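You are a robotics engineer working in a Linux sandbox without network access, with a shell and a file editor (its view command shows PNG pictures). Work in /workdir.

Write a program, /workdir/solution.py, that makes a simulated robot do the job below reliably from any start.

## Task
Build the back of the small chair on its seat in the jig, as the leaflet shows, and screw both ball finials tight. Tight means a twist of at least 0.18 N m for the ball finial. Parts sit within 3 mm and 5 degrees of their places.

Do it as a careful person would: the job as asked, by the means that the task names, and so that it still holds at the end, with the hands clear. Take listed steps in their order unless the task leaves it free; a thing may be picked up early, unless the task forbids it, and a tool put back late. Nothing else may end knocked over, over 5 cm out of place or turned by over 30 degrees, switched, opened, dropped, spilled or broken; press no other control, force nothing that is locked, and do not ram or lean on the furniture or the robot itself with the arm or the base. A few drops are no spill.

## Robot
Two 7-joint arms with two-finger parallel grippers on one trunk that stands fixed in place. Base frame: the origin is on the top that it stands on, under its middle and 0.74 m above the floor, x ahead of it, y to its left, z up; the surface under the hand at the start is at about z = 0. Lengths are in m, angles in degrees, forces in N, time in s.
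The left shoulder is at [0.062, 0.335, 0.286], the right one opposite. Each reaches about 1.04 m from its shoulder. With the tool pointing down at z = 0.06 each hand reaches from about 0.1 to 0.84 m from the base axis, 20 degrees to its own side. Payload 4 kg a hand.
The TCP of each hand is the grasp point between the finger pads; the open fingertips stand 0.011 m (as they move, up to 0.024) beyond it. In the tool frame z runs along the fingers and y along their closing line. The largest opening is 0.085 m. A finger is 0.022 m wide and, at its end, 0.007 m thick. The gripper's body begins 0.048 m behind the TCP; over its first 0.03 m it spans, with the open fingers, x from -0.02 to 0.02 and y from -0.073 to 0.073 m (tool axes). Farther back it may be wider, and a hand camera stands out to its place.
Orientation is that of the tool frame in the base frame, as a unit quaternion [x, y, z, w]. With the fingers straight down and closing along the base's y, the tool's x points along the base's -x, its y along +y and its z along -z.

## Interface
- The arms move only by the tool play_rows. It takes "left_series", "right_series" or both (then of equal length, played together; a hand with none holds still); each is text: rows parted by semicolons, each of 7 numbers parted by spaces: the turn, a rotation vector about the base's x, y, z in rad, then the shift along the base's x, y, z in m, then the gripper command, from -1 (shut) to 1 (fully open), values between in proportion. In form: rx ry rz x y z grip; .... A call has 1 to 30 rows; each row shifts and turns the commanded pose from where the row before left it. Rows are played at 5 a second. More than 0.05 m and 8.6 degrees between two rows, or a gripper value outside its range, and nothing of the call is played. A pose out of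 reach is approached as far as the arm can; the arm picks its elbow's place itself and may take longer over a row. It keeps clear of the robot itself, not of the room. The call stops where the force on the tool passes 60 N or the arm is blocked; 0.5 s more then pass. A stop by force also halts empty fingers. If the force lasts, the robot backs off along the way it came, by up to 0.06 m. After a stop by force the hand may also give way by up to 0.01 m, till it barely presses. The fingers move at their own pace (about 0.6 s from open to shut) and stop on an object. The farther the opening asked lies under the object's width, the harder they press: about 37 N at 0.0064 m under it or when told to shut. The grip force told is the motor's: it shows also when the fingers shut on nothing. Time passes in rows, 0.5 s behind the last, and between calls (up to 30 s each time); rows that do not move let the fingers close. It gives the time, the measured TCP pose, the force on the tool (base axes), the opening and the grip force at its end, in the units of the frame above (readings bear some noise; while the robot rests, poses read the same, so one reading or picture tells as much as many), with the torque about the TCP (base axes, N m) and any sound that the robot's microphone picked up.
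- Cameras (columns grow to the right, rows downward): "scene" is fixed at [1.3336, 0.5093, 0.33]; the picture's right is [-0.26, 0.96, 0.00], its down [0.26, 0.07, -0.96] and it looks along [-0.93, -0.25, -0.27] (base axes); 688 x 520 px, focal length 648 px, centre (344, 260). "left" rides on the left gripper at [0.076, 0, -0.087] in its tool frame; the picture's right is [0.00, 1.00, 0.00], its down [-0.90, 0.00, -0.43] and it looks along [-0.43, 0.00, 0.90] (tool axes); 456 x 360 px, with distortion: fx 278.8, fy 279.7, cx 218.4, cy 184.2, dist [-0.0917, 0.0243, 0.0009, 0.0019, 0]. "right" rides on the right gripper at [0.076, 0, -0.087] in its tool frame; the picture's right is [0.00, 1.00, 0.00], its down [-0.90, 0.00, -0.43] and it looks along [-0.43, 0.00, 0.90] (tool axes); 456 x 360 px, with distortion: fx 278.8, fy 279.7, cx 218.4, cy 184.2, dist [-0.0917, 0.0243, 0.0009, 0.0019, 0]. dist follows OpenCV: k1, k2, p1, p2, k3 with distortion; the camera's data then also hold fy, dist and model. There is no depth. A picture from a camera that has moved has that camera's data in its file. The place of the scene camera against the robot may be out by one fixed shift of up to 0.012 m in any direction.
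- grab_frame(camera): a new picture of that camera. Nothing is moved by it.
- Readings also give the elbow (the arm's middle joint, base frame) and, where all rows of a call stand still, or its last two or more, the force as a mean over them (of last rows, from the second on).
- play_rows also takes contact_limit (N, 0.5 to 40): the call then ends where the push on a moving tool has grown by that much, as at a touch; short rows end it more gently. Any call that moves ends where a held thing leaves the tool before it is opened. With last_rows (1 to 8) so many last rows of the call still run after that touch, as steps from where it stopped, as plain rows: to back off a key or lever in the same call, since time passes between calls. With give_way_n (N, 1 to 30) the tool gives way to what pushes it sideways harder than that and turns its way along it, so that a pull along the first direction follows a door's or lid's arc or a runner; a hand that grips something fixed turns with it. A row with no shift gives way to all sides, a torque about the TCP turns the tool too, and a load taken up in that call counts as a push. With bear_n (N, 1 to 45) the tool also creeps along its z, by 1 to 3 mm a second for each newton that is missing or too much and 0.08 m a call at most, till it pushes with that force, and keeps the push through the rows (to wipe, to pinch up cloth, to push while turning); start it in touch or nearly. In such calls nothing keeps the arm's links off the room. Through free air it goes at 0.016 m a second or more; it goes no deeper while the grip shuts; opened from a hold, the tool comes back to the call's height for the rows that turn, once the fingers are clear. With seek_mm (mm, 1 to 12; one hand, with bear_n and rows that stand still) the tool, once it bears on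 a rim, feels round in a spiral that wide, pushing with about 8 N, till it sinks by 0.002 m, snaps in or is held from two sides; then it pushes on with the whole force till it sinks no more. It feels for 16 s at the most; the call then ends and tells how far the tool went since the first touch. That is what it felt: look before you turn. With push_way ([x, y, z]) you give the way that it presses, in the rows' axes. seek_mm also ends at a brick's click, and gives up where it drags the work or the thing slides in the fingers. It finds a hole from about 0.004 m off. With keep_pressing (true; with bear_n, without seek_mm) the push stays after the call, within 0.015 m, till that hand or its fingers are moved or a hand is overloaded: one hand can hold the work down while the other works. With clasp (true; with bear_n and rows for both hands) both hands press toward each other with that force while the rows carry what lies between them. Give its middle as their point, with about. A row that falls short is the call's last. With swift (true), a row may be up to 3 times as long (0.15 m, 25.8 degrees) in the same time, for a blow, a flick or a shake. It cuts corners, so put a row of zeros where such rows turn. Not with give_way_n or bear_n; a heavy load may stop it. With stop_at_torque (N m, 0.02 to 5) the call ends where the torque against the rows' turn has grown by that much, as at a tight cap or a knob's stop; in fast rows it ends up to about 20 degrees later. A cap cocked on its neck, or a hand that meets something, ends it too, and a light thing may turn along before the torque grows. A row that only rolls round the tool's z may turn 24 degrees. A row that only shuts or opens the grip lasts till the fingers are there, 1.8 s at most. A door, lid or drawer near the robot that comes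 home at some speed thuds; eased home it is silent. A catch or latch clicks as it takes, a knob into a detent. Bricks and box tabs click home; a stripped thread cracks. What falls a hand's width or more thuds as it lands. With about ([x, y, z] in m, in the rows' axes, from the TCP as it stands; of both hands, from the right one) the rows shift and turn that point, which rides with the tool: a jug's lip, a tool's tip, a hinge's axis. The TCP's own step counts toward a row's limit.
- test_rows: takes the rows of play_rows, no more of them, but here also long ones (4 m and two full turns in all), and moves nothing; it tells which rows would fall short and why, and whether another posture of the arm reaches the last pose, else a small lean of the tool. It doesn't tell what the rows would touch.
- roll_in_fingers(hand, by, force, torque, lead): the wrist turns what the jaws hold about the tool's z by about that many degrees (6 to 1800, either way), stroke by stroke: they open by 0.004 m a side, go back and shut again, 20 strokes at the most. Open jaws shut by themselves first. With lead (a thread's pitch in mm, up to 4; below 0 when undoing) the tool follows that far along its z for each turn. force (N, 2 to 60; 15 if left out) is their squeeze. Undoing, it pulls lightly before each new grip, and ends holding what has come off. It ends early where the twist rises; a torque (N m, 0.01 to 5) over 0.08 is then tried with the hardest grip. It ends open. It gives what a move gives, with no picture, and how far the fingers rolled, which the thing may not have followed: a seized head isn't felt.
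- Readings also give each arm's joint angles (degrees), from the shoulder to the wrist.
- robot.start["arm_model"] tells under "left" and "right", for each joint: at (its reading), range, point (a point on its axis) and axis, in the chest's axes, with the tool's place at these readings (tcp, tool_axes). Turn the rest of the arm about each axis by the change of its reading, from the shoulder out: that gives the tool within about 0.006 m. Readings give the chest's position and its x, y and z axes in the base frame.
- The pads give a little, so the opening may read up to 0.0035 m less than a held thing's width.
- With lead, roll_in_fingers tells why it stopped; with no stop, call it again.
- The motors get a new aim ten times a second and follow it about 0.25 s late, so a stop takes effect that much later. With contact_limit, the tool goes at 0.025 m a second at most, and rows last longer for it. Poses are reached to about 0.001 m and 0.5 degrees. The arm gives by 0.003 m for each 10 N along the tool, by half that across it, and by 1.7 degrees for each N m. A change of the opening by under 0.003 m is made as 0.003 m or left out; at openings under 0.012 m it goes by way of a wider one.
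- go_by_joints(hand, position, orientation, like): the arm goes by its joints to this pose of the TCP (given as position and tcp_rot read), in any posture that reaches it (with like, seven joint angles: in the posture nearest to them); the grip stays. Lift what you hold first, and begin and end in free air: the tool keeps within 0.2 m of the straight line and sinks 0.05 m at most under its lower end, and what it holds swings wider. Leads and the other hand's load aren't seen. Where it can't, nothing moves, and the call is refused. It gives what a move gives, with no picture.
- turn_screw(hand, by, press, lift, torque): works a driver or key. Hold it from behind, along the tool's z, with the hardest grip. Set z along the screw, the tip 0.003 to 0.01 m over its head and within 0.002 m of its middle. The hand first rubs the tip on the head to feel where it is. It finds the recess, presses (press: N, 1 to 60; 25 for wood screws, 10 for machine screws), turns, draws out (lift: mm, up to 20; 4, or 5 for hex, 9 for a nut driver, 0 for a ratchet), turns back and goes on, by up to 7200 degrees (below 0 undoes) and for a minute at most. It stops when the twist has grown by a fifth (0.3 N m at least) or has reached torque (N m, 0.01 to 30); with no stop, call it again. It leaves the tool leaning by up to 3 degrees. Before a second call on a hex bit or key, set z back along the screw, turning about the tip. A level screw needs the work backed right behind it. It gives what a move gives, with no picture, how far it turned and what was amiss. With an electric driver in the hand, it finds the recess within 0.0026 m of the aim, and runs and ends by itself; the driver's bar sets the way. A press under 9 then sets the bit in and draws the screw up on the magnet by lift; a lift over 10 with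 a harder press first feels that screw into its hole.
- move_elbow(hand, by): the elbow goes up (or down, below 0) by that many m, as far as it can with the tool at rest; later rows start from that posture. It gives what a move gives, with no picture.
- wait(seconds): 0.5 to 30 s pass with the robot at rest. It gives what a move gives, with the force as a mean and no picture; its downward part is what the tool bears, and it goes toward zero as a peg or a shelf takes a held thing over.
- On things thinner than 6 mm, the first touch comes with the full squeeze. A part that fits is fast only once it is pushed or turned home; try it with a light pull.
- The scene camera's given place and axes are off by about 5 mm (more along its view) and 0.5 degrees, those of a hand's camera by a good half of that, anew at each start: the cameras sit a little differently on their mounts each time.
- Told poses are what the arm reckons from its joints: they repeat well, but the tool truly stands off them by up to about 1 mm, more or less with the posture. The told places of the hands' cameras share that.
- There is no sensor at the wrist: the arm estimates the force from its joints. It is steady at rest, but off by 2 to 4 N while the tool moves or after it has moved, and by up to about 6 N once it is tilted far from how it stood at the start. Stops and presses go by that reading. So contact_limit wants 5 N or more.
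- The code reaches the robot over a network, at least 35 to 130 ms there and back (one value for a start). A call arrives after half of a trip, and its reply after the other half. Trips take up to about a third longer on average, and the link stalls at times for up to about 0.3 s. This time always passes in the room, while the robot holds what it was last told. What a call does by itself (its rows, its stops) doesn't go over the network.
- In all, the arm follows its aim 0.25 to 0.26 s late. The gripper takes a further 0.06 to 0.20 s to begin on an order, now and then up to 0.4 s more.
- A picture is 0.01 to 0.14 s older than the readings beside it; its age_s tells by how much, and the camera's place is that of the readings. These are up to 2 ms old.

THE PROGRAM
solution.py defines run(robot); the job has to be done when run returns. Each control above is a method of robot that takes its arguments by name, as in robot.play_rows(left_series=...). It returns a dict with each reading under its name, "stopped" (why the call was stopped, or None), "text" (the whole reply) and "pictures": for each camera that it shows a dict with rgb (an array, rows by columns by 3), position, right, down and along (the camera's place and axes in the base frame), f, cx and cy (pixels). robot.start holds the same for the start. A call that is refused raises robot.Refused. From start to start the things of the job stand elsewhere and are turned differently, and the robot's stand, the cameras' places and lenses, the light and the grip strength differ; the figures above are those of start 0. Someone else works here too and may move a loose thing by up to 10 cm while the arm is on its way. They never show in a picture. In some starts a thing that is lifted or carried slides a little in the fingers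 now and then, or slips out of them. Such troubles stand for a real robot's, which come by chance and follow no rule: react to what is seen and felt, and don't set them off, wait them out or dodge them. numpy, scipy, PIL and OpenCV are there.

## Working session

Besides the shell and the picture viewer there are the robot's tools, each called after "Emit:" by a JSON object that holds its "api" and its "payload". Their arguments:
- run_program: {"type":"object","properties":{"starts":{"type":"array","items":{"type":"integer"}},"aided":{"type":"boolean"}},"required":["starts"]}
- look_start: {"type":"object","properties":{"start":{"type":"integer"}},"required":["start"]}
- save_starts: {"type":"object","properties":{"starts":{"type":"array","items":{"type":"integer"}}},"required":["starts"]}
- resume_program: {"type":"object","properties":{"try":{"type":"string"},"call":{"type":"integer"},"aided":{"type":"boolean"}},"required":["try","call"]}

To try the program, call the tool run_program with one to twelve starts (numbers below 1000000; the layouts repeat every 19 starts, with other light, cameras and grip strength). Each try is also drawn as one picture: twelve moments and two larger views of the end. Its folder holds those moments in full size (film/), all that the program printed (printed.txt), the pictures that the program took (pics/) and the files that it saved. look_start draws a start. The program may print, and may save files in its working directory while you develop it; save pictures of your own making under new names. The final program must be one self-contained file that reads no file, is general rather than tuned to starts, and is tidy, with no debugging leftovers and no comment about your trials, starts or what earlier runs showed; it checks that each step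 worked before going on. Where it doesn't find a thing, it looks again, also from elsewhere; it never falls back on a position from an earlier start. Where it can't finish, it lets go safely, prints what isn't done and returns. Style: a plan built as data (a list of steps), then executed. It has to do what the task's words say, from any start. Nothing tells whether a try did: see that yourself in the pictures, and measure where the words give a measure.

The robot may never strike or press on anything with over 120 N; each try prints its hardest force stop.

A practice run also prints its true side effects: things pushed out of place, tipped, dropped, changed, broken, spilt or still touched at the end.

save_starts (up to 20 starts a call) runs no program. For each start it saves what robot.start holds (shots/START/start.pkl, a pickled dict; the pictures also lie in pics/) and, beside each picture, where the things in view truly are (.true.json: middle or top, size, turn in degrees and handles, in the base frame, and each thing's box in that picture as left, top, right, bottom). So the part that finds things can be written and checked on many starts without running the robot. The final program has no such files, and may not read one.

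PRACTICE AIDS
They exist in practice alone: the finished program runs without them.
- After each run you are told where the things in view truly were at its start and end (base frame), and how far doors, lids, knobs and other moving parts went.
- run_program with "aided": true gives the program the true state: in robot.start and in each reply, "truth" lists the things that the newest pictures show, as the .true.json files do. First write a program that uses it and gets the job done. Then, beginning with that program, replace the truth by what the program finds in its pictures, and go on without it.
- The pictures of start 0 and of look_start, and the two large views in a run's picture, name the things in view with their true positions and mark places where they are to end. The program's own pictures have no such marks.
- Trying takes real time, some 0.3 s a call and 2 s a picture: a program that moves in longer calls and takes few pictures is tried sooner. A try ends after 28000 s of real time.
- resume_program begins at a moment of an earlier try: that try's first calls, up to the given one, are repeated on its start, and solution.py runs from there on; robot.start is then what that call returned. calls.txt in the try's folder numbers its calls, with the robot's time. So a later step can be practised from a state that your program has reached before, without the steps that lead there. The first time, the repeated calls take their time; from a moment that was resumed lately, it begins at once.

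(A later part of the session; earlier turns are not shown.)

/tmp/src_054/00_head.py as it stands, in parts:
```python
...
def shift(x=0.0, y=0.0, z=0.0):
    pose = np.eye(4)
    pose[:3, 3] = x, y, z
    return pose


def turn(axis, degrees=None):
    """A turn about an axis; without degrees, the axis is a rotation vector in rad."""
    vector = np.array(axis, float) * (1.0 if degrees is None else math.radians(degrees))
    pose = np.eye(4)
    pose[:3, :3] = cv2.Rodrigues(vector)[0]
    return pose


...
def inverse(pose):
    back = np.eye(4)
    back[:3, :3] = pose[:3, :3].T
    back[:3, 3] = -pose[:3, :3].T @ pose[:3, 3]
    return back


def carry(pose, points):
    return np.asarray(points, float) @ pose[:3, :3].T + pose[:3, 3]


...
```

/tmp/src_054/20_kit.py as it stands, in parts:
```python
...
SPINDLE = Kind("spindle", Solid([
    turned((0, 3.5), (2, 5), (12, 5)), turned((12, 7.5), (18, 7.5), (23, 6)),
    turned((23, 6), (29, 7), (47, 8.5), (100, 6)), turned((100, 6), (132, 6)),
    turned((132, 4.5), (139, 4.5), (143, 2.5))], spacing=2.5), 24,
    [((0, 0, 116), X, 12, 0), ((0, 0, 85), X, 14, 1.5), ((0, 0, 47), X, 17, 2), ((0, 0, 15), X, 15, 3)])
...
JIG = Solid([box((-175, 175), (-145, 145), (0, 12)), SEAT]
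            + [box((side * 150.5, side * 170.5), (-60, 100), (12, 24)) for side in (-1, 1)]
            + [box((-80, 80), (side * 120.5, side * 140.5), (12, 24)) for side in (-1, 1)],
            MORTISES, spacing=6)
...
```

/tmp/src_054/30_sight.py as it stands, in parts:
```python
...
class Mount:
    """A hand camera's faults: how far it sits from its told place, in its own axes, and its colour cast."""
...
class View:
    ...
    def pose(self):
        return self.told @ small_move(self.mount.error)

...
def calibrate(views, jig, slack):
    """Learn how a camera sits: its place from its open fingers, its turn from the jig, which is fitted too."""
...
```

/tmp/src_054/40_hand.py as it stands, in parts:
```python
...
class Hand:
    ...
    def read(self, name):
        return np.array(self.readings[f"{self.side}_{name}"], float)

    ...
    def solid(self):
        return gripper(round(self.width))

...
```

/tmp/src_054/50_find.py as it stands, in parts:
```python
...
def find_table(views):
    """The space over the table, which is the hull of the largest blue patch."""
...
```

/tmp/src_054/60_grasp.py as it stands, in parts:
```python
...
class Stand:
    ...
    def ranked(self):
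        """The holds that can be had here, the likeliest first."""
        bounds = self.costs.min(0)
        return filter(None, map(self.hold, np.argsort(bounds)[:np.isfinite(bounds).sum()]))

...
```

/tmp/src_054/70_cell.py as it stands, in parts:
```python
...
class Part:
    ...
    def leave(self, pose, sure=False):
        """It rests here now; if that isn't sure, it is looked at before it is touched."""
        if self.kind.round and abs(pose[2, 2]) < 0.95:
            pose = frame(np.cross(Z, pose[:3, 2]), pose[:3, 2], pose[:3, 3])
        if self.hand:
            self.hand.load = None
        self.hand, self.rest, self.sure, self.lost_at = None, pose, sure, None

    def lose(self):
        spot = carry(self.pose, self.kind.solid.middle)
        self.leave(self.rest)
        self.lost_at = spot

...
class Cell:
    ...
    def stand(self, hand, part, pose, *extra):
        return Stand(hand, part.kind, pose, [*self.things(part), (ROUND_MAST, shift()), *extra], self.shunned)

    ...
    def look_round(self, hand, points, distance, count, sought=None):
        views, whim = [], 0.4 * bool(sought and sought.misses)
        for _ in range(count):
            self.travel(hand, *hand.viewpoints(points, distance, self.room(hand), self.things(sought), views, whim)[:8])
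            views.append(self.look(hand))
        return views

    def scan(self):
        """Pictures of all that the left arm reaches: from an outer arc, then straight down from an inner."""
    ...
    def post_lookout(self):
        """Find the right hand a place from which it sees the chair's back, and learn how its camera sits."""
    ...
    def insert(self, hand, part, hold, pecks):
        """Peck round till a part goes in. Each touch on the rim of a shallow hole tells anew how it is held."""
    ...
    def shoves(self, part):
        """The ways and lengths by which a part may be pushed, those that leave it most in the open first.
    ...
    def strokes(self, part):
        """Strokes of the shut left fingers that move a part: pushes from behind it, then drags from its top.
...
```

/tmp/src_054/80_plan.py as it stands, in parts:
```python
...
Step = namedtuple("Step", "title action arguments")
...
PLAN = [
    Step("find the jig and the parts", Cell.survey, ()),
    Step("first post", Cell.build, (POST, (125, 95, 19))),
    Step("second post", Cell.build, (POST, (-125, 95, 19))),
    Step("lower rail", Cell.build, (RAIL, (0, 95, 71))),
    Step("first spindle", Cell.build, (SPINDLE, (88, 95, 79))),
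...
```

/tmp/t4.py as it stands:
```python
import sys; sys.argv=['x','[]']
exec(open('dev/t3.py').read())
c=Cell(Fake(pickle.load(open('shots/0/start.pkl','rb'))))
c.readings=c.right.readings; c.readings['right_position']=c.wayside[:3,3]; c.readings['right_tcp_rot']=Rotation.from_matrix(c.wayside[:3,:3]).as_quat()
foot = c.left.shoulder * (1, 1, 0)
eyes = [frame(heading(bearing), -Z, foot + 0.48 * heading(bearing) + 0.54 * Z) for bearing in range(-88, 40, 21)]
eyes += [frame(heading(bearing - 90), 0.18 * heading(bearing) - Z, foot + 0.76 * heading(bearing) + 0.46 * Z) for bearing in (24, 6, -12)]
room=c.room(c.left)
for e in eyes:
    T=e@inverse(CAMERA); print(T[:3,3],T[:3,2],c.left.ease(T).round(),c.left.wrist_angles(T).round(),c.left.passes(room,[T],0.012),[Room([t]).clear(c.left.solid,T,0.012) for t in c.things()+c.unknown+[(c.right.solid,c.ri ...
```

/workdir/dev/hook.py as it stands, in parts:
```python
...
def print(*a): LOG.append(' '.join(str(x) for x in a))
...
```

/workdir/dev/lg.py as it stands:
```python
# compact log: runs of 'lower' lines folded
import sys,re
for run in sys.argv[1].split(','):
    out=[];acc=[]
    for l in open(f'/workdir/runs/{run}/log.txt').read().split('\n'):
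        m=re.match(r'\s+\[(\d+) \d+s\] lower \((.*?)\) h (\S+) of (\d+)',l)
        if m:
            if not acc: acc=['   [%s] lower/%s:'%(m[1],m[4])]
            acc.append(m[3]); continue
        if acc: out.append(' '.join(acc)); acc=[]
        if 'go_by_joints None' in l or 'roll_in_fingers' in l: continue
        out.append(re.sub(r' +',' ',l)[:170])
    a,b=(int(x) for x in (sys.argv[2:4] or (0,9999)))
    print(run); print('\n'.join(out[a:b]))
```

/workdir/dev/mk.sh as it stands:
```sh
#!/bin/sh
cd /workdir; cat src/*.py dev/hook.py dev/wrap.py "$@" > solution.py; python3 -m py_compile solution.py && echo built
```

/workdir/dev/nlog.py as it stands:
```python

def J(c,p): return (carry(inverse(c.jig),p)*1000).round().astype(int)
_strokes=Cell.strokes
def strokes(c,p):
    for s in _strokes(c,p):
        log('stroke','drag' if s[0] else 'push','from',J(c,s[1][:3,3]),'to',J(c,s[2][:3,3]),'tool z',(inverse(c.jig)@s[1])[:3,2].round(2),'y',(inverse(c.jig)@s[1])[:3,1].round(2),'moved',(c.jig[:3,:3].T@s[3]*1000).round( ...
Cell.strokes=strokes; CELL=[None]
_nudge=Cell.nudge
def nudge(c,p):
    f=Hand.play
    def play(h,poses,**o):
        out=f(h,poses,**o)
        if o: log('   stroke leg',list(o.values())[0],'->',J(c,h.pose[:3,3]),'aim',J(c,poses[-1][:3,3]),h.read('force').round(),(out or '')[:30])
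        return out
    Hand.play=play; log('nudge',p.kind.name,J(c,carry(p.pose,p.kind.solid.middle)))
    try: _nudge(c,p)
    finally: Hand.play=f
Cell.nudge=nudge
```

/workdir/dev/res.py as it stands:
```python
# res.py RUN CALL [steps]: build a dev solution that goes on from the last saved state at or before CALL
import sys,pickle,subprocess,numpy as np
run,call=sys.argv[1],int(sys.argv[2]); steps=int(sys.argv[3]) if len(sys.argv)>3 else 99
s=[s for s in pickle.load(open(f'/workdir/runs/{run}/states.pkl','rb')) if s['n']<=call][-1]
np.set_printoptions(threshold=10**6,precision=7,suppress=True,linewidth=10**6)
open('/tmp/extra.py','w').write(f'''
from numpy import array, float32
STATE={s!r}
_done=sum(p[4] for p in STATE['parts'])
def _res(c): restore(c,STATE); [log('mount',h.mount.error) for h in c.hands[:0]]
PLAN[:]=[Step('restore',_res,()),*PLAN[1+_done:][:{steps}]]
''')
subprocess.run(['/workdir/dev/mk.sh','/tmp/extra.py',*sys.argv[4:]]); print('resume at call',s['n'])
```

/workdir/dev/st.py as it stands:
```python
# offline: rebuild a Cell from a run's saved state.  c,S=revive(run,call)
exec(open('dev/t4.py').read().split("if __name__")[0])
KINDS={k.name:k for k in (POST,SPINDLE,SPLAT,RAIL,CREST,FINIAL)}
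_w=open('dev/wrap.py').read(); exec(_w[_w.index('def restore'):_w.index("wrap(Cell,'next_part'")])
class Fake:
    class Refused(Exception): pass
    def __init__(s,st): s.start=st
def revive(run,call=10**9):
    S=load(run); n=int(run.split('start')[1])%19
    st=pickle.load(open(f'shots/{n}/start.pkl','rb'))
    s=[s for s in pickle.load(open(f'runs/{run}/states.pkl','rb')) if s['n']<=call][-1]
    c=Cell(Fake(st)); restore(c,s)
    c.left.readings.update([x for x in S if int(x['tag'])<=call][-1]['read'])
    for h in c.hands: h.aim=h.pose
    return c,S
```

```bash
cd /workdir; export OMP_NUM_THREADS=1; cat > /tmp/s4.py <<'EOF'
import sys; A=sys.argv[1:]; sys.argv=['x']
exec(open('dev/st.py').read())
import time
def J(c,p): return (carry(inverse(c.jig),p)*1000).round().astype(int)
c,S=revive('043_start163',330)
p=[p for p in c.parts if p.kind is SPINDLE][3]; M=shift(*SPINDLE.solid.middle)
p.leave(shift(0.194,0.398,0.009)@turn(Z,-77+180)@turn(X,91)@inverse(M),True); print((carry(p.pose,SPINDLE.ends)*1000).round())
for h in c.hands:
    st=c.stand(h,p,p.pose); print(h.side,'lead',st.lead,'finite',np.isfinite(st.costs.min(0)).sum(),'holds',[(round(x.cost,1),(x.pose@x.grasp.pose)[:3,2].round(2).tolist()) for x in itertools.islice(st.ranked(),3)])
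for n in (0,1,3,3):
    p.nudges=n; t=time.time(); sh=c.shoves(p); print(len(sh),[((w*r*1000).round()[:2].tolist()) for w,r in sh[:12]])
    for s in itertools.islice(c.strokes(p),3): print('  ',s and (s[0],(s[1][:3,3]*1000).round(),(s[2][:3,3]*1000).round(),s[1][:3,2].round(2),s[1][:3,1].round(2),(s[3]*1000).round()),'%.0fs'%(time.time()-t))
EOF
python3 /tmp/s4.py
```

```text
[[124. 382.  10.]
 [264. 414.   8.]]
left lead 0.0 finite 480 holds []
right lead 0.0 finite 912 holds []
50 [[-43.0, 42.0], [8.0, 29.0], [31.0, -116.0], [20.0, -72.0], [-12.0, 43.0], [16.0, -58.0], [12.0, -43.0], [-21.0, 21.0], [27.0, -101.0], [53.0, -53.0], [23.0, -87.0], [64.0, -64.0]]
   (False, array([180., 431.,  24.]), array([193., 384.,  24.]), array([ 0.21, -0.79, -0.57]), array([-0.15,  0.55, -0.82]), array([ 12., -43.,   0.])) 0s
   (False, array([180., 431.,  24.]), array([200., 355.,  24.]), array([ 0.21, -0.79, -0.57]), array([-0.15,  0.55, -0.82]), array([ 20., -72.,   0.])) 1s
   (False, array([180., 431.,  24.]), array([197., 370.,  24.]), array([ 0.21, -0.79, -0.57]), array([-0.15,  0.55, -0.82]), array([ 16., -58.,   0.])) 1s
51 [[64.0, -64.0], [23.0, -87.0], [-43.0, 42.0], [27.0, -101.0], [16.0, -58.0], [-12.0, 43.0], [20.0, -72.0], [8.0, 29.0], [53.0, -53.0], [39.0, -145.0], [-58.0, 15.0], [31.0, -116.0]]
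   (False, array([180., 431.,  24.]), array([193., 384.,  24.]), array([ 0.21, -0.79, -0.57]), array([-0.15,  0.55, -0.82]), array([ 12., -43.,   0.])) 0s
   (False, array([180., 431.,  24.]), array([197., 370.,  24.]), array([ 0.21, -0.79, -0.57]), array([-0.15,  0.55, -0.82]), array([ 16., -58.,   0.])) 1s
   (False, array([180., 431.,  24.]), array([200., 355.,  24.]), array([ 0.21, -0.79, -0.57]), array([-0.15,  0.55, -0.82]), array([ 20., -72.,   0.])) 1s
53 [[64.0, -64.0], [20.0, -72.0], [43.0, -159.0], [35.0, -130.0], [-43.0, 42.0], [53.0, -53.0], [27.0, -101.0], [51.0, -188.0], [-58.0, 15.0], [16.0, -58.0], [39.0, -145.0], [43.0, -42.0]]
   (False, array([180., 431.,  24.]), array([197., 370.,  24.]), array([ 0.21, -0.79, -0.57]), array([-0.15,  0.55, -0.82]), array([ 16., -58.,   0.])) 1s
   (False, array([180., 431.,  24.]), array([193., 384.,  24.]), array([ 0.21, -0.79, -0.57]), array([-0.15,  0.55, -0.82]), array([ 12., -43.,   0.])) 1s
   (False, array([163., 429.,  24.]), array([198., 394.,  24.]), array([ 0.58, -0.58, -0.57]), array([ 0.41, -0.4 ,  0.82]), array([ 32., -32.,   0.])) 1s
53 [[27.0, -101.0], [-43.0, 42.0], [31.0, -116.0], [64.0, -64.0], [53.0, -53.0], [35.0, -130.0], [20.0, -72.0], [39.0, -145.0], [-72.0, 19.0], [32.0, -32.0], [15.0, 3.0], [-11.0, -11.0]]
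   (False, array([180., 431.,  24.]), array([200., 355.,  24.]), array([ 0.21, -0.79, -0.57]), array([-0.15,  0.55, -0.82]), array([ 20., -72.,   0.])) 0s
   (False, array([180., 431.,  24.]), array([197., 370.,  24.]), array([ 0.21, -0.79, -0.57]), array([-0.15,  0.55, -0.82]), array([ 16., -58.,   0.])) 1s
   (False, array([180., 431.,  24.]), array([193., 384.,  24.]), array([ 0.21, -0.79, -0.57]), array([-0.15,  0.55, -0.82]), array([ 12., -43.,   0.])) 1s
```

```bash
cd /workdir; export OMP_NUM_THREADS=1; sed -n '412,445p' runs/054_start182/calls.txt | tr '\n' ';'; cat > dev/resv.py <<'EOF'

# state borrowed from another run of the same layout: calibrate anew
def _recal(c):
    for h in c.hands: h.mount=Mount()
    views=c.scan(); c.table=find_table(views); views+=c.look_round(c.left,carry(c.jig,JIG.corners)+0.03*Z,0.42,4)
    calibrate(views,c.jig,[0]*6); c.post_lookout(); TWEAK(c)
PLAN.insert(1,Step('recalibrate',_recal,()))
EOF
cat > /tmp/tw.py <<'EOF'
def TWEAK(c):
    p=[p for p in c.parts if p.kind is SPINDLE][3]; p.lose(); p.lost_at=np.array([0.25,0.35,0.05])
ATTEMPTS=1
EOF
python3 dev/res.py 043_start163 330 1 dev/nlog.py dev/resv.py /tmp/tw.py
```

```text
412 721.2 s play_rows;413 721.6 s test_rows;414 724.8 s play_rows;415 728.2 s play_rows;416 730.1 s play_rows;417 731.3 s play_rows;418 732.9 s play_rows;419 733.3 s test_rows;420 736.1 s play_rows;421 739.0 s play_rows;422 741.8 s play_rows;423 744.7 s play_rows;424 747.5 s play_rows;425 750.5 s play_rows;426 750.5 s grab_frame;427 750.8 s test_rows;428 753.4 s play_rows;429 756.4 s go_by_joints;430 756.6 s test_rows;431 759.3 s play_rows;432 761.9 s play_rows;433 764.7 s play_rows;434 764.8 s grab_frame;435 765.1 s test_rows;436 767.7 s play_rows;437 770.7 s go_by_joints;438 770.8 s test_rows;439 773.1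 s play_rows;440 775.3 s play_rows;441 775.4 s grab_frame;442 778.9 s play_rows;443 779.2 s test_rows;444 782.4 s play_rows;445 785.8 s play_rows;built
resume at call 327
```

Emit:
{"api": "resume_program", "payload": {"try": "054_start182", "call": 411, "aided": true}}

```text
start 182: the program ran to its end; ended at 1260 s after 310 calls; force stops 0; side effects: none; picture: runs/055_start182/film.png
truly, at the start (base frame, m): chair post middle [0.12, -0.05, 0.123], turned 45.0 degrees; chair post middle [0.17, 0.0, 0.123], turned 45.0 degrees; lower back rail middle [0.583, 0.304, 0.01], turned 130.0 degrees; turned spindle middle [0.144, -0.117, 0.084], turned 45.0 degrees; turned spindle middle [0.175, -0.086, 0.084], turned 45.0 degrees; turned spindle middle [0.206, -0.055, 0.084], turned 45.0 degrees; turned spindle middle [0.238, -0.024, 0.084], turned 45.0 degrees; vase splat middle [0.24, -0.12, 0.084], turned 45.0 degrees; arched crest rail middle [0.644, 0.36, 0.023], turned 135.0 degrees; ball finial middle [0.737, 0.349, 0.013], turned 124.0 degrees; ball finial middle [0.43, 0.356, 0.013], turned -52.0 degrees; leaflet middle [0.371, 0.561, 0.133], turned 55.0 degrees; small chair seat middle [0.431, 0.134, 0.025], turned 45.0 degrees
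truly, at the end (base frame, m): chair post middle [0.276, 0.113, 0.136], turned 45.0 degrees; chair post middle [0.452, 0.29, 0.136], turned 45.0 degrees; lower back rail middle [0.364, 0.201, 0.081], turned 45.0 degrees; turned spindle middle [0.144, -0.117, 0.084], turned 45.0 degrees; turned spindle middle [0.175, -0.086, 0.084], turned 45.0 degrees; turned spindle middle [0.206, -0.055, 0.084], turned 45.0 degrees; turned spindle middle [0.194, 0.398, 0.009], turned -77.0 degrees; vase splat middle [0.24, -0.12, 0.084], turned 45.0 degrees; arched crest rail middle [0.644, 0.36, 0.023], turned 135.0 degrees; ball finial middle [0.737, 0.349, 0.013], turned 124.0 degrees; ball finial middle [0.43, 0.356, 0.013], turned -52.0 degrees; leaflet middle [0.371, 0.561, 0.133], turned 55.0 degrees; small chair seat middle [0.431, 0.134, 0.025], turned 45.0 degrees
first spindle: the spindle does not come to sit in its place | not done: first spindle
```

```bash
cd /workdir; python3 dev/lg.py $(ls runs | tail -1) | grep -v move_elbow | head -60
```

```text
055_start182
done: restore
 [83 834s] jig [431.9 133.7 0. ] yaw 45.10 rack [-315. 25. 0.] 45.06 lost []
 [83 834s] left [0.3 1.6 2.3] [ 0.22 0.04 -0.04] cast 0.03
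 [83 834s] right [ 1.4 -0.5 4.2] [-0.07 -0.02 0.13] cast 0.00
done: recalibrate
 [102 861s] search spindle [('0.90', 502), ('0.90', 502)]
 [116 900s] confirm spindle True q0.92 n405 err[-0.3 -0.3 -0.5] tilt90/90
 [116 900s] nudge spindle [ 19 355 9]
 [116 900s] stroke push from [ 32 389 23] to [ 0 333 23] tool z [-0.41 -0.71 -0.57] y [ 0.29 0.5 -0.82] moved [-30. -52. 0.]
 [123 915s] stroke leg 8 -> [ 33 388 49] aim [ 33 388 23] [ 1. -0. 3.] stopped in row 6 (left hand): 
 [143 953s] confirm spindle True q0.92 n413 err[-0.1 -0.1 -1.3] tilt90/92
 [143 953s] nudge spindle [ 19 355 8]
 [143 953s] stroke push from [ 33 389 23] to [ -7 320 23] tool z [-0.41 -0.71 -0.57] y [ 0.29 0.5 -0.82] moved [-37. -65. 0.]
 [150 968s] stroke leg 8 -> [ 33 389 51] aim [ 33 389 23] [ 1. -1. 2.] stopped in row 5 (left hand): 
 [175 1013s] confirm spindle True q0.94 n408 err[-0.7 -0.4 -1.4] tilt90/90
 [175 1013s] nudge spindle [ 19 355 8]
 [175 1013s] stroke push from [ 19 399 22] to [ 19 365 22] tool z [ 0. -0.82 -0.57] y [ 0. -0.57 0.82] moved [ 0. -30. 0.]
 [184 1034s] stroke leg 8 -> [ 19 398 61] aim [ 19 398 23] [ 0. -1. 2.] stopped in row 3 (left hand): 
 [210 1080s] confirm spindle True q0.93 n407 err[ 0. -0.1 -1.3] tilt90/92
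 [210 1080s] nudge spindle [ 19 355 8]
 [210 1080s] stroke push from [ 33 389 23] to [ -7 320 23] tool z [-0.41 -0.71 -0.57] y [ 0.29 0.5 -0.82] moved [-37. -65. 0.]
 [220 1096s] stroke leg 8 -> [ 33 388 50] aim [ 33 389 24] [0. 1. 2.] stopped in row 6 (left hand): 
 [245 1141s] confirm spindle True q0.92 n406 err[-0.1 -0.2 -1.3] tilt90/92
 [245 1141s] nudge spindle [ 19 355 8]
 [245 1141s] stroke push from [ 33 389 23] to [ 1 333 23] tool z [-0.41 -0.71 -0.57] y [ 0.29 0.5 -0.82] moved [-30. -52. 0.]
 [253 1155s] stroke leg 8 -> [ 33 389 51] aim [ 33 389 23] [ 1. -1. 2.] stopped in row 5 (left hand): 
 [278 1200s] confirm spindle True q0.93 n410 err[ 0. -0.2 -1.3] tilt90/92
 [278 1200s] nudge spindle [ 19 355 8]
 [278 1200s] stroke push from [ 33 389 23] to [ -7 320 23] tool z [-0.41 -0.71 -0.57] y [ 0.29 0.5 -0.82] moved [-37. -65. 0.]
 [285 1214s] stroke leg 8 -> [ 33 388 50] aim [ 33 388 23] [0. 0. 2.] stopped in row 5 (left hand): 
 [310 1260s] confirm spindle True q0.92 n410 err[-0.4 -0.4 -1.3] tilt90/92
first spindle: the spindle does not come to sit in its place
not done: first spindle
 [310 1260s] end; cpu 49
```

```bash
cd /workdir; cp /tmp/solution_054.py solution.py; cat src/*.py | cmp - solution.py && echo same; wc -l src/*; ls runs | tail -3; ls dev
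```

```text
same
  114 src/00_head.py
  113 src/10_solid.py
  132 src/20_kit.py
  194 src/30_sight.py
  292 src/40_hand.py
  180 src/50_find.py
  152 src/60_grasp.py
  657 src/70_cell.py
   45 src/80_plan.py
 1879 total
054_start182
054_start183
055_start182
all.py
arm0.py
b0.py
b1.py
b2.py
bench.py
c1.py
c2.py
cb.py
cq.py
dv.py
e1.py
e10.py
e11.py
e12.py
e2.py
e20.py
e21.py
e22.py
e3.py
e4.py
e5.py
e6.py
e7.py
e8.py
e9.py
ed.py
fp.py
geo.py
hook.py
inj.py
inj2.py
kin0.py
lanes.py
lg.py
lib0.py
lib1.py
links.py
mast.py
mk.sh
mont.py
nlog.py
nom.py
pm.py
pp.py
res.py
resv.py
st.py
sv.py
swv.py
t3.py
t4.py
trouble.py
wh.py
wi.py
wrap.py
```

```bash
cd /workdir; cat src/70_cell.py
```

```text
# ------------------------------------------------------------------------------- the work

# Where a part may be laid down for a new grasp, in mm in the jig's frame.
ON_SEAT = (0, -40, SEAT_TOP)
LAY_BYS = [(290, 0, 0), (290, 100, 0), (380, 0, 0), (0, 260, 0), ON_SEAT]

# Where a part is tried when it misses its hole: in mm across and along the closing line, the likeliest first.
# The second round tries the gaps of the first.
PECKS = [sorted(itertools.product(across, along), key=lambda at: math.hypot(at[0], 1.4 * at[1]))
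         for across, along in (((0, 2.5, -2.5, 5, -5), (0, 2.5, -2.5)), ((1.25, -1.25, 3.75, -3.75),) * 2)]
ON_RIM = (0, 5.5)  # where it surely misses
SHALLOW = 0.03  # the holes are no deeper than this; the posts are taller
FINE = 1.5 * MM  # rows this short end a touch before a part slips in the fingers


class Part:
    """A part, at rest or in a hand. local is its pose in the tool frame while it is held."""

    def __init__(self, kind, pose, sure=False):
        self.kind, self.hand, self.local, self.built = kind, None, None, False
        self.misses = 0  # how often in a row it was looked for in vain
        self.stuck = 0  # how often no way was found to move it
        self.fumbles = 0  # how often in a row the hand failed to pick it up
        self.nudges = 0  # how often it was pushed since it was last picked up
        self.leave(pose, sure)

    @property
    def pose(self):
        return self.hand.pose @ self.local if self.hand else self.rest

    def join(self, hand, local):
        self.hand, self.local, hand.load = hand, local, self

    def leave(self, pose, sure=False):
        """It rests here now; if that isn't sure, it is looked at before it is touched."""
        if self.kind.round and abs(pose[2, 2]) < 0.95:
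            pose = frame(np.cross(Z, pose[:3, 2]), pose[:3, 2], pose[:3, 3])
        if self.hand:
            self.hand.load = None
        self.hand, self.rest, self.sure, self.lost_at = None, pose, sure, None

    def lose(self):
        spot = carry(self.pose, self.kind.solid.middle)
        self.leave(self.rest)
        self.lost_at = spot

    def off(self, goal):
        """How far it is from a goal: sideways, upward (at its worse end) and in angle."""
        goal = min(goal @ np.array(self.kind.alike), key=lambda pose: apart(pose, self.pose)[1])
        miss = carry(self.pose, self.kind.ends) - carry(goal, self.kind.ends)
        angle = math.degrees(math.acos(min(self.pose[2, 2], 1))) if self.kind.round else apart(goal, self.pose)[1]
        return np.linalg.norm(miss.mean(0)[:2]), miss[np.argmax(np.abs(miss[:, 2])), 2], angle

    def sits(self, goal, thread=0.0):
        """Whether it is in its place, or has no more than its thread to go."""
        sideways, upward, angle = self.off(goal)
        return (sideways < (4.5 if thread else 3) * MM and angle < (12 if thread else 5)
                and -4.5 * MM < upward < 2.5 * MM + thread)


class Cell:
    """The robot and what it knows of its table."""

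    def __init__(self, robot):
        self.robot, readings = robot, dict(robot.start)
        self.hands = self.left, self.right = [Hand(robot, readings, side) for side in ("left", "right")]
        self.body = [(TABLE, shift()), (MAST, shift()), *((COLUMN, shift(*hand.shoulder[:2])) for hand in self.hands)]
        self.fixtures, self.parts, self.shunned, self.unknown = [], [], [], [(UNKNOWN, shift())]
        self.table = self.jig = self.rack = self.lookout = self.taken = None
        self.wayside = shift(*self.right.shoulder[:2] + (0.34, -0.12), 0.4) @ turn(Z, -20) @ turn(X, 180)

    def things(self, *without):
        return [*self.body, *self.fixtures, *((part.kind.solid, part.pose) for part in self.parts
                                              if part not in without and part.lost_at is None)]

    def room(self, hand):
        other = self.right if hand is self.left else self.left
        return Room([*self.things(hand.load), *self.unknown, (other.solid, other.pose)])

    def stand(self, hand, part, pose, *extra):
        return Stand(hand, part.kind, pose, [*self.things(part), (ROUND_MAST, shift()), *extra], self.shunned)

    def travel(self, hand, *goals):
        """Bring a hand to the first goal that it can reach. If need be, the right arm makes way."""
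        def arrives(doglegs):
            room = self.room(hand)
            return any(hand.go(goal, room, doglegs) for goal in goals)

        if abs(hand.read("joint angles")[2]) > 45 and not hand.load:
            hand.unwind(self.room(hand))
        if arrives(False):
            return
        if hand is self.left and not self.right.load and apart(self.right.pose, self.wayside)[0] > 0.01:
            self.travel(self.right, self.wayside)
            if arrives(False):
                return
        if arrives(True):
            return
        hand.unwind(self.room(hand))
        if not (arrives(False) or arrives(True)):
            raise Setback(f"the {hand.side} hand finds no free way")

    # ------------------------------------------------------------------------ looking

    def look(self, hand):
        picture = hand.call("grab_frame", camera=hand.side)["pictures"][hand.side]
        return View(picture, hand.mount, hand.pose, [(each.solid, each.pose) for each in self.hands])

    def look_round(self, hand, points, distance, count, sought=None):
        views, whim = [], 0.4 * bool(sought and sought.misses)
        for _ in range(count):
            self.travel(hand, *hand.viewpoints(points, distance, self.room(hand), self.things(sought), views, whim)[:8])
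            views.append(self.look(hand))
        return views

    def scan(self):
        """Pictures of all that the left arm reaches: from an outer arc, then straight down from an inner."""
        self.travel(self.right, self.wayside)
        foot = self.left.shoulder * (1, 1, 0)
        eyes = [frame(heading(bearing - 90), 0.18 * heading(bearing) - Z, foot + 0.76 * heading(bearing) + 0.46 * Z)
                for bearing in (-12, 6, 24)]
        eyes += [frame(heading(bearing), -Z, foot + 0.48 * heading(bearing) + 0.54 * Z)
                 for bearing in range(38, -89, -21)]
        views = []
        for eye in eyes:
            self.travel(self.left, eye @ inverse(CAMERA))
            views.append(self.look(self.left))
        return views

    def survey(self):
        """Find the jig, the rack, the leaflet and the parts, and learn how the cameras sit."""
        self.fixtures, self.parts, self.unknown = [], [], [(UNKNOWN, shift())]
        views = self.scan()
        self.table = find_table(views)
        jig = find_footprint(views, JIG, 0.02, lambda view: view.wood, self.table)
        jig = best_fit(views, JIG, jig @ np.array(half_turns(4)), (10, 10, 0, 0, 0, 3), []).pose
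        views += self.look_round(self.left, carry(jig, JIG.corners) + 0.03 * Z, 0.42, 4)
        jig = calibrate(views, jig, (5, 5, 0, 0, 0, 1))
        if jig.quality < 0.55:
            raise Setback("the jig with the seat is not to be seen")
        self.jig = jig.pose
        self.fixtures.append((JIG, self.jig))
        self.find_rack(views)
        leaflet = find_footprint(views, LEAFLET, 0.0, lambda view: view.white, self.table, depth=0.04)
        self.fixtures.append((LEAFLET, fit(views, LEAFLET, leaflet, (10, 10, 0, 0, 0, 2), self.things()).pose))
        points = lattice(self.table.middle, max(self.table.high - self.table.middle), (0.008, 0.016), 4 * MM)
        for kind in (RAIL, CREST, FINIAL, FINIAL):
            found = self.search(views, kind, find_lumps(views, kind, points, self.table, self.things()))
            self.parts.append(Part(kind, found[0].pose if found else self.jig))
            if not found:
                self.parts[-1].lose()
        self.unknown = []
        self.post_lookout()

    def find_rack(self, views):
        def stocked(rack):
            return sum(merit(fit(views, kind.solid, rack @ pose, (1, 1, 0, 0, 0, 0), reaches=(3,)))
                       for kind, pose in RACK_HOLES)

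        rack = find_footprint(views, RACK, 0.024, lambda view: view.white, self.table)
        found = max((fit(views, RACK, rack @ quarter, (10, 10, 0, 0, 0, 3)) for quarter in half_turns(4)),
                    key=lambda each: stocked(each.pose))
        self.parts = [Part(kind, found.pose @ pose, sure=True) for kind, pose in RACK_HOLES]
        found = fit(views, RACK, found.pose, (2, 2, 0, 0, 0, 1), self.things())
        if found.quality < 0.55:
            raise Setback("the rack is not to be seen")
        self.rack = found.pose
        self.fixtures.append((RACK, self.rack))
        for part, (_, pose) in zip(self.parts, RACK_HOLES):
            part.rest = self.rack @ pose

    def post_lookout(self):
        """Find the right hand a place from which it sees the chair's back, and learn how its camera sits."""
        room, back = Room(self.things()), carry(self.jig, (0, 0.095, 0.17))
        for aside in sorted(range(-60, 61, 10), key=abs):
            sight = unit(self.jig[:3, :3] @ heading(90 + aside) - 0.36 * Z)
            self.lookout = frame(np.cross(Z, sight), sight, back - 0.4 * sight) @ turn(X, -8) @ inverse(CAMERA)
            if self.right.ease(self.lookout) > 18 and self.right.passes(room, [self.lookout], 0.03):
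                break
        else:
            raise Setback("the right hand has no place to watch from")
        self.stand_back()
        views = self.look_round(self.right, carry(self.jig, JIG.corners) + 0.03 * Z, 0.36, 2)
        self.travel(self.right, self.lookout)
        views.append(self.look(self.right))
        if calibrate(views, self.jig, [0] * 6).quality < 0.5:
            raise Setback("the right camera does not see the jig")

    def search(self, views, kind, clouds, guesses=(), misses=0):
        """Fits of a part of this kind to clouds of points and to guessed poses, the best first."""
        found = [best_fit(views, kind.solid, poses, [10] * 6, self.things())
                 for poses in [[guess] for guess in guesses] + [poses_in(kind, cloud) for cloud in clouds]]
        return sorted((each for each in found if each.quality > max(0.53 - 0.02 * misses, 0.47) and merit(each) > 12
                       and plausible(kind, each, self.things())), key=merit, reverse=True)

    def confirm(self, part, goal):
        """Look closely at where a part is thought to be. Tells whether it is there."""
        kind, solid = part.kind, part.kind.solid
        points = carry(part.pose, solid.skin[::len(solid.skin) // 40])
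        views = self.look_round(self.left, points, 0.17 + 0.4 * kind.length, 3, part)
        found = best_fit(views, solid, likenesses(kind, part.pose), [6] * 3 + [10] * 3, self.things(part))
        enough = 0.45 if Part(kind, found.pose).sits(goal) else max(0.6 - 0.03 * part.misses, 0.48)
        if not (found.quality > enough and found.count > 0.6 * kind.length / solid.spacing
                and plausible(kind, found, self.things(part))):
            part.misses += 1
            part.lose()
            return False
        part.leave(found.pose, sure=True)
        part.misses = 0
        flat = bedded(kind, part.pose, [(TABLE, shift()), (JIG, self.jig), (RACK, self.rack)])
        if abs(carry(flat - part.pose, solid.middle)[2]) < 4 * MM:
            lying = fit(views, solid, flat, (2, 2, 0, 0, 0, 3), self.things(part), shift(*carry(flat, solid.middle)))
            if lying.quality > found.quality - 0.15:
                part.leave(lying.pose, sure=True)
        return True

    def sightings(self, part, spot):
        """Views and the clouds in them that may be a lost part: round a spot, about the chair, all over the table."""
        kind, views = part.kind, []
        circle = np.array([heading(bearing) for bearing in range(0, 360, 30)])
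        back = carry(self.jig, np.array(box(np.linspace(-120, 120, 4), (60, 130), (50, 120))) * MM)
        for targets, distance in ((spot * (1, 1, 0) + 0.03 * Z + 0.13 * circle, 0.4), (back, 0.33)):
            views += self.look_round(self.left, targets, distance, 4, part)
            points = lattice(targets.mean(0), 0.3, np.arange(0.004, 0.29 if kind.dark else 0.16, 0.004), 4 * MM)
            rods = [] if kind.dark else find_rods(views, kind, targets.mean(0), self.jig, self.things())
            yield views, find_lumps(views, kind, points, self.table, self.things()) + rods
        views = self.scan()
        points = lattice(self.table.middle, max(self.table.high - self.table.middle),
                         np.arange(0.005, 0.06, 0.005), 5 * MM)
        yield views, find_lumps(views, kind, points, self.table, self.things())

    def locate(self, part, goal):
        """Find a part, where it was or elsewhere."""
        self.travel(self.right, self.wayside)
        if part.lost_at is None and self.confirm(part, goal):
            return
        spot, guesses = part.lost_at, [part.rest, goal]
        for views, clouds in self.sightings(part, spot):
            tried = []
            for found in self.search(views, part.kind, clouds, guesses, part.misses):
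                if len(tried) < 2 and all(Part(part.kind, found.pose).off(pose)[0] > 0.02 for pose in tried):
                    tried.append(found.pose)
                    part.leave(found.pose)
                    with suppress(Setback):
                        if self.confirm(part, goal):
                            return
                    part.lost_at = spot
        part.misses += 1
        raise Setback(f"the {part.kind.name} is nowhere to be seen")

    def watch(self, part):
        """See with both cameras whether a part has slid or swung in the fingers, by more than they may err."""
        tool, kind = part.hand.pose, part.kind
        down = unit(tool[:3, :3] @ (-tool[2, :3] * (1, 0, 1)))
        guesses = [shift(*down * slide * MM) @ part.pose for slide in range(-5, 50, 5)]
        pose, quality, _ = best_fit([*map(self.look, self.hands)], kind.solid, guesses, (4, 0, 4, 0, 3, 0),
                                    self.things(part), tool @ place(0, 0, 12), (6, 4, 3, 2, 2))
        if kind is FINIAL:  # it hardly shows but in the hand's own camera, which can't tell its distance
            sight = unit(carry(pose, kind.solid.middle) - carry(tool, CAMERA[:3, 3]))
            pose = shift(*sight * (carry(part.pose - pose, kind.solid.middle) @ sight)) @ pose
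        moves = carry(pose, kind.ends) - carry(part.pose, kind.ends)
        slide = down * (moves.mean(0) @ down)
        if quality > 0.5 and np.linalg.norm(moves - slide, axis=1).max() > 4 * MM:
            part.local = inverse(tool) @ pose
        elif quality > 0.5 and np.linalg.norm(slide) > 3 * MM:
            part.local = inverse(tool) @ shift(*slide) @ part.pose

    def inspect(self, part, goal, thread=0.0):
        """See where a part is that was left at its goal: at a glance, and closely if there is any doubt."""
        self.travel(self.right, self.lookout)
        guesses = [raised(goal, height * MM) for height in (0, 5, 10)]
< truncated lines 272-368 >
...here[2]) for foot in np.arange(0.05, min(there[2] + 0.02, 0.14), 0.01)]
            return next((pose for pose in poses if hand.ease(pose) > 0 and hand.passes(
                room, raised([pose] * 6, np.arange(6) * 0.04), 14 * MM, SAG)), None)

        here, there = carry(inverse(self.jig), [part.pose[:3, 3], hold.pose[:3, 3]])
        room, corner = self.room(hand), math.copysign(0.21 + part.kind.size[0] / 4, here[0]) - there[0]
        lanes = [[stop(0, -0.12)]]
        if abs(here[0]) > 0.19 or here[1] > there[1]:
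            lanes = [[stop(corner, back), stop(0, back)] for back in [0.09] * part.kind.round + [-0.12]]
        for pose in min(lanes, key=lambda lane: lane[-1] is None):
            if pose is not None:
                hand.go(pose, room)

    def put(self, hand, part, hold, watched=False):
        """Set a held part down, or push it home, and let it go."""
        for pecks in PECKS:
            tool = hold.pose @ inverse(part.local)
            self.travel(hand, hand.lifted(tool, tool[2, 3] + hold.lead + HOVER))
            if watched:
                self.travel(self.right, self.lookout)
                self.watch(part)
            if self.insert(hand, part, hold, pecks):
                break
        else:
            raise Setback(f"the {part.kind.name} does not go in")
        part.leave(hold.pose)
        hand.jaws(hold.opening)
        self.withdraw(hand)

    def free_holes(self, part):
        """The poses that the rack has free for a part."""
        room = Room([thing for thing in self.things(part) if thing[0] is not RACK])
        return [self.rack @ pose for kind, pose in RACK_HOLES
                if kind is part.kind and room.clear(kind.solid, self.rack @ pose, 2 * MM)]

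    def lay_bys(self, part, lying, spot):
        """The poses in which a part, turned like this, lies clear at a spot on the table or the seat."""
        solid, room = part.kind.solid, Room(self.things(part))
        lying = lying @ shift(*-solid.middle)
        lying = raised(lying, -carry(lying, solid.corners)[:, 2].min())
        poses = [self.jig @ place(*spot) @ yaw @ lying for yaw in half_turns(12)]
        return [pose for pose in poses if room.clear(solid, raised(pose, 0.011), 0.01) and (
            np.abs(carry(inverse(self.jig) @ pose, solid.corners)[:, 1]).max() < 0.13 if spot is ON_SEAT
            else self.table.within(carry(pose, solid.corners), -0.04).all())]

    def detour(self, hand, part, end):
        """This hand's way to a stand from which the left can take a part on: a hole in the rack, or a lay-by."""
        start, lying = self.stand(hand, part, part.pose), laid_flat(part.kind, part.pose)
        holes = [self.stand(self.left, part, pose) for pose in self.free_holes(part)]
        way, least = NO_ROUTE, np.inf
        for poses in itertools.chain([self.free_holes(part)], (self.lay_bys(part, lying, spot) for spot in LAY_BYS)):
            for pose in poses:
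                first = route(start, self.stand(hand, part, pose), least)
                if first.take:
                    stop = self.stand(self.left, part, pose)
                    onward = min(route(stop, stand, least - first.cost).cost + extra for stand, extra in
                                 [(end, 0)] + [(hole, 10) for hole in holes if not stop.lead])
                    if first.cost + onward < least:
                        way, least = first, first.cost + onward
            if least < 14:
                break
        return way

    def shoves(self, part):
        """The ways and lengths by which a part may be pushed, those that leave it most in the open first.

        The more pushes were in vain, the longer and the more by chance is the next.
        """
        kind, solid, things = part.kind, part.kind.solid, self.things(part)
        room, options, vain = Room(things), [], min(part.nudges, 3)
        skins = np.vstack([skin for *_, skin in room.things])
        skins = skins[np.linalg.norm((skins - part.pose[:3, 3])[:, :2], axis=1) < 0.3 + kind.length]
        foot, before = carry(part.pose, solid.middle) * (1, 1, 0), openness(kind, part.pose, skins)
        foot += lowest(solid, part.pose) * Z
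        bearings = [*azimuth(part.pose[:3, :3] @ kind.axis) + np.array([0, 180]),
                    *azimuth(self.jig[:3, 0]) + np.arange(0, 360, 30)]
        for way in map(heading, bearings):
            for run in np.arange(0.0075, 0.22, 0.0075):
                moved, spot = shift(*way * run) @ part.pose, foot[None] + way * run
                if not (room.clear(solid, raised(moved, MM), -2 * MM) and self.table.within(spot + 0.05 * Z, -0.06)):
                    break
                if round(run / 0.0075) % 2 == 0 and (gain := openness(kind, moved, skins) - before) >= -0.003 * vain:
                    worth = 8 * gain + 0.3 * inside(things, spot, 3 * MM)[0] - 2 * abs(run - 0.03 - 0.015 * vain)
                    options.append((worth + (0.05 + 0.1 * vain) * RANDOM.random(), way, run))
        return [option[1:] for option in sorted(options, key=lambda option: -option[0])]

    def strokes(self, part):
        """Strokes of the shut left fingers that move a part: pushes from behind it, then drags from its top.

        Each is given by whether it is a drag, the poses at its ends, and how far it shifts the part.
        """
        hand, solid, fist = self.left, part.kind.solid, gripper(0)
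        room, alone = Room(self.things(part)), Room([(solid, part.pose)])
        feet = carry(part.pose, np.linspace(*part.kind.ends, 9)[[4, 1, 7]]) * (1, 1, 0)
        feet += (lowest(solid, part.pose) + 3 * MM) * Z
        for foot, drag, (way, run), lean, aside, yaw in itertools.product(
                feet, (False, True), self.shoves(part), (0, 30, 55), (0, 5 * MM, -5 * MM), half_turns(4)):
            tool = frame(way, -Z, (0, 0, 0)) @ turn(Y, -lean if drag else lean) @ yaw
            tool[:3, 3] = foot + aside * (4 * way if drag else np.cross(Z, way)) - lowest(fist, tool)
            if hand.ease(tool) < 0 or alone.clear(fist, tool, 0):
                continue
            track = (shift(*(Z if drag else -way) * back) @ tool for back in itertools.count(0, 0.004))
            end = shift(*way * run) @ next(pose for pose in track if alone.clear(fist, pose, 0))
            for start in itertools.islice(track, 2 if drag else 20):
                if all(each.clear(fist, raised(start, height), margin * MM)
                       for height in np.arange(0, 0.25, 0.02) for each, margin in ((alone, 3), (room, 1))):
                    path = between(start, end, 0.01)
                    if hand.ease(np.array([raised(start, HOVER), *path])).min() > 0 and all(
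                            room.clear(fist, pose, MM) for pose in path):
                        yield drag, start, end, way * run
                    break

    def nudge(self, part):
        """Move a part that no grasp fits toward the open."""
        hand, stroke = self.left, next(self.strokes(part), None)
        part.sure, part.fumbles, part.nudges = False, 0, part.nudges + 1
        if not stroke:
            part.stuck += 1
            if part.stuck > 1:  # what was taken for it may be something else
                part.lose()
            raise Setback(f"there is no way to grasp the {part.kind.name}")
        drag, start, end, moved = stroke
        hand.jaws(0)
        self.travel(hand, raised(start, HOVER))
        hand.settle(raised(start, HOVER), fingertip(0) * MM * Z)
        if hand.feel(raised(hand.aim, -HOVER - 0.018 * drag), 8) == drag:
            end = shift(*(end - start)[:2, 3]) @ hand.aim
            if drag:
                hand.play(between(hand.aim, end, 0.005), bear_n=10, push_way=[0, 0, -1])
            else:
                hand.feel(end, 15)
                hand.feel(shift(*(start - hand.aim)[:2, 3]) @ hand.aim, 12)
            part.leave(shift(*moved) @ part.pose)
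        self.withdraw(hand)

    def roll_over(self, part):
        """Turn a fallen rail by a quarter toward upright: the right hand takes it over and sets it down."""
        kind, (giver, taker) = part.kind, self.hands
        lying = turn(X, 90) if part.pose[2, 2] < -0.7 else shift()
        takes = self.stand(giver, part, part.pose).varied()
        gives = [hold for pose in self.lay_bys(part, lying, ON_SEAT) for hold in self.stand(taker, part, pose).varied()]
        room, spots = Room(self.things(part)), [carry(self.jig, (0, -0.1, z)) for z in (0.17, 0.25)]
        for take, give in sorted(itertools.product(takes, gives), key=lambda pair: pair[0].cost + pair[1].cost):
            first, second = take.grasp, give.grasp
            if abs(first.pose[:3, 2] @ second.pose[:3, 2]) > 0.3 or not all(
                    Room([(gripper(first.width + 30), first.pose @ shift(z=-away))]).clear(
                        gripper(OPEN), second.pose @ shift(z=-back), 8 * MM)
                    for away, back in ((0, 0), (0, 0.03), (0, 0.06), (0.03, 0), (0.06, 0))):
                continue
            for pose in meetings(giver, taker, first, second, spots):
                if room.clear(kind.solid, pose, 0.04) and all(
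                        room.clear(gripper(OPEN), pose @ grasp.pose, 0.02) for grasp in (first, second)):
                    self.hand_over(part, take, pose, give)
                    return True
        return False

    def hand_over(self, part, take, meeting, give):
        giver, taker = self.hands
        self.pick(giver, part, take)
        self.travel(giver, meeting @ take.grasp.pose)
        self.travel(taker, meeting @ give.grasp.pose @ shift(z=-0.07))
        self.watch(part)
        taker.move(part.pose @ give.grasp.pose @ shift(z=-0.045))
        if taker.feel(part.pose @ give.grasp.pose, 8):
            raise Setback(f"the right hand met the {part.kind.name} too early")
        local = self.shut_on(taker, part, give._replace(pose=part.pose, opening=OPEN))
        giver.load = None
        part.join(taker, local)
        self.taken = give
        giver.jaws(min(take.grasp.width + 30, OPEN))
        giver.move(giver.aim @ shift(z=-0.07), 0.015)
        giver.jaws(OPEN)
        self.stand_back()
        self.put(taker, part, give)

    def stand_back(self):
        self.travel(self.left, self.left.home(45))

    @contextmanager
    def trying(self, hold):
        """If what follows fails, other than by a slip, this pose of the tool is shunned from then on."""
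        try:
            yield
        except Setback as setback:
            if not isinstance(setback, Slip):
                self.shunned.append(hold.pose @ hold.grasp.pose)
            raise

    def shift_part(self, hand, part, way, watched=False):
        with self.trying(way.take):
            self.pick(hand, part, way.take)
        with self.trying(way.give):
            if watched:
                self.carry_low(hand, part, way.give)
            self.put(hand, part, way.give, watched)

    def bring(self, part, goal):
        """Take a part to its goal, or, where no grasp serves at both ends, a step nearer."""
        if part.fumbles > 2:
            self.nudge(part)
            return False
        start = self.stand(self.left, part, part.pose, (self.right.solid, self.right.pose))
        end = self.stand(self.left, part, goal, (self.right.solid, self.lookout))
        way = route(start, end)
        if way.take:
            self.shift_part(self.left, part, way, watched=True)
            return True
        self.travel(self.right, self.wayside)
        if part.kind.axis[0] and part.pose[2, 2] < 0.7 and self.roll_over(part):
            return False
        for hand in self.hands:
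            way = self.detour(hand, part, end)
            if way.take:
                if hand is self.right:
                    self.stand_back()
                self.shift_part(hand, part, way)
                return False
        self.nudge(part)
        return False

    def set_in(self, part, goal, thread=0.0):
        """Get a part to sit at its goal, or by its thread's length over it."""
        for moves in itertools.count():
            if not part.sure:
                self.locate(part, goal)
            if part.sits(goal, thread):
                return
            if moves == 6:
                raise Setback(f"the {part.kind.name} does not come to sit in its place")
            if self.bring(part, raised(goal, thread)):
                self.inspect(part, goal, thread)

    # -------------------------------------------------------------------------- steps

    def next_part(self, kind, goal):
        """The loose part of this kind that is to be found again, or else the nearest. A stuck one may wait."""
        return min((part for part in self.parts if part.kind is kind and not part.built),
                   key=lambda part: (part.stuck, part.lost_at is None, apart(part.pose, goal)[0]))

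    def build(self, kind, spot):
        goal = self.jig @ place(*spot)
        part = self.next_part(kind, goal)
        self.set_in(part, goal)
        part.leave(goal, sure=True)
        part.built = True

    def screw_on(self, kind, spot, thread):
        goal, hand = self.jig @ place(*spot), self.left
        part = self.next_part(kind, goal)
        self.set_in(part, goal, thread * MM)
        hold = next(self.stand(hand, part, raised(goal, np.clip(part.off(goal)[1], 0, thread * MM))).ranked(), None)
        if not hold:
            raise Setback(f"the {kind.name} is out of reach")
        with self.trying(hold):
            self.reach_for(hand, part, hold)
            tight = hand.screw()
            hand.jaws(hold.opening)
            self.withdraw(hand)
            self.inspect(part, goal)
            if not (tight and part.sits(goal)):
                raise Setback(f"the {kind.name} is not tight")
        part.leave(goal, sure=True)
        part.built = True

    def check(self):
        """Look the whole back over once more."""
        self.travel(self.right, self.wayside)
        ends = np.vstack([carry(part.pose, part.kind.ends) for part in self.parts])
        views = self.look_round(self.left, ends, 0.38, 3)
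        for part in self.parts:
            found = fit(views, part.kind.solid, part.pose, (1, 1, 3, 1, 1, 1), self.things(part))
            if found.quality < 0.42 or not Part(part.kind, found.pose).sits(part.pose):
                raise Setback(f"a {part.kind.name} is not seen in its place")

    def let_go(self):
        """Empty the hands safely: what they hold goes back to where it came from, or down till it touches."""
        for hand in self.hands:
            part = hand.load
            try:
                if part:
                    self.put(hand, part, self.taken)
            except (Setback, self.robot.Refused):
                if hand.load:
                    part.lose()
                    hand.feel(raised(hand.aim, -0.3), 8)
                    hand.jaws(round(hand.width) + 10)
            if hand.opening < OPEN:
                self.withdraw(hand)
```

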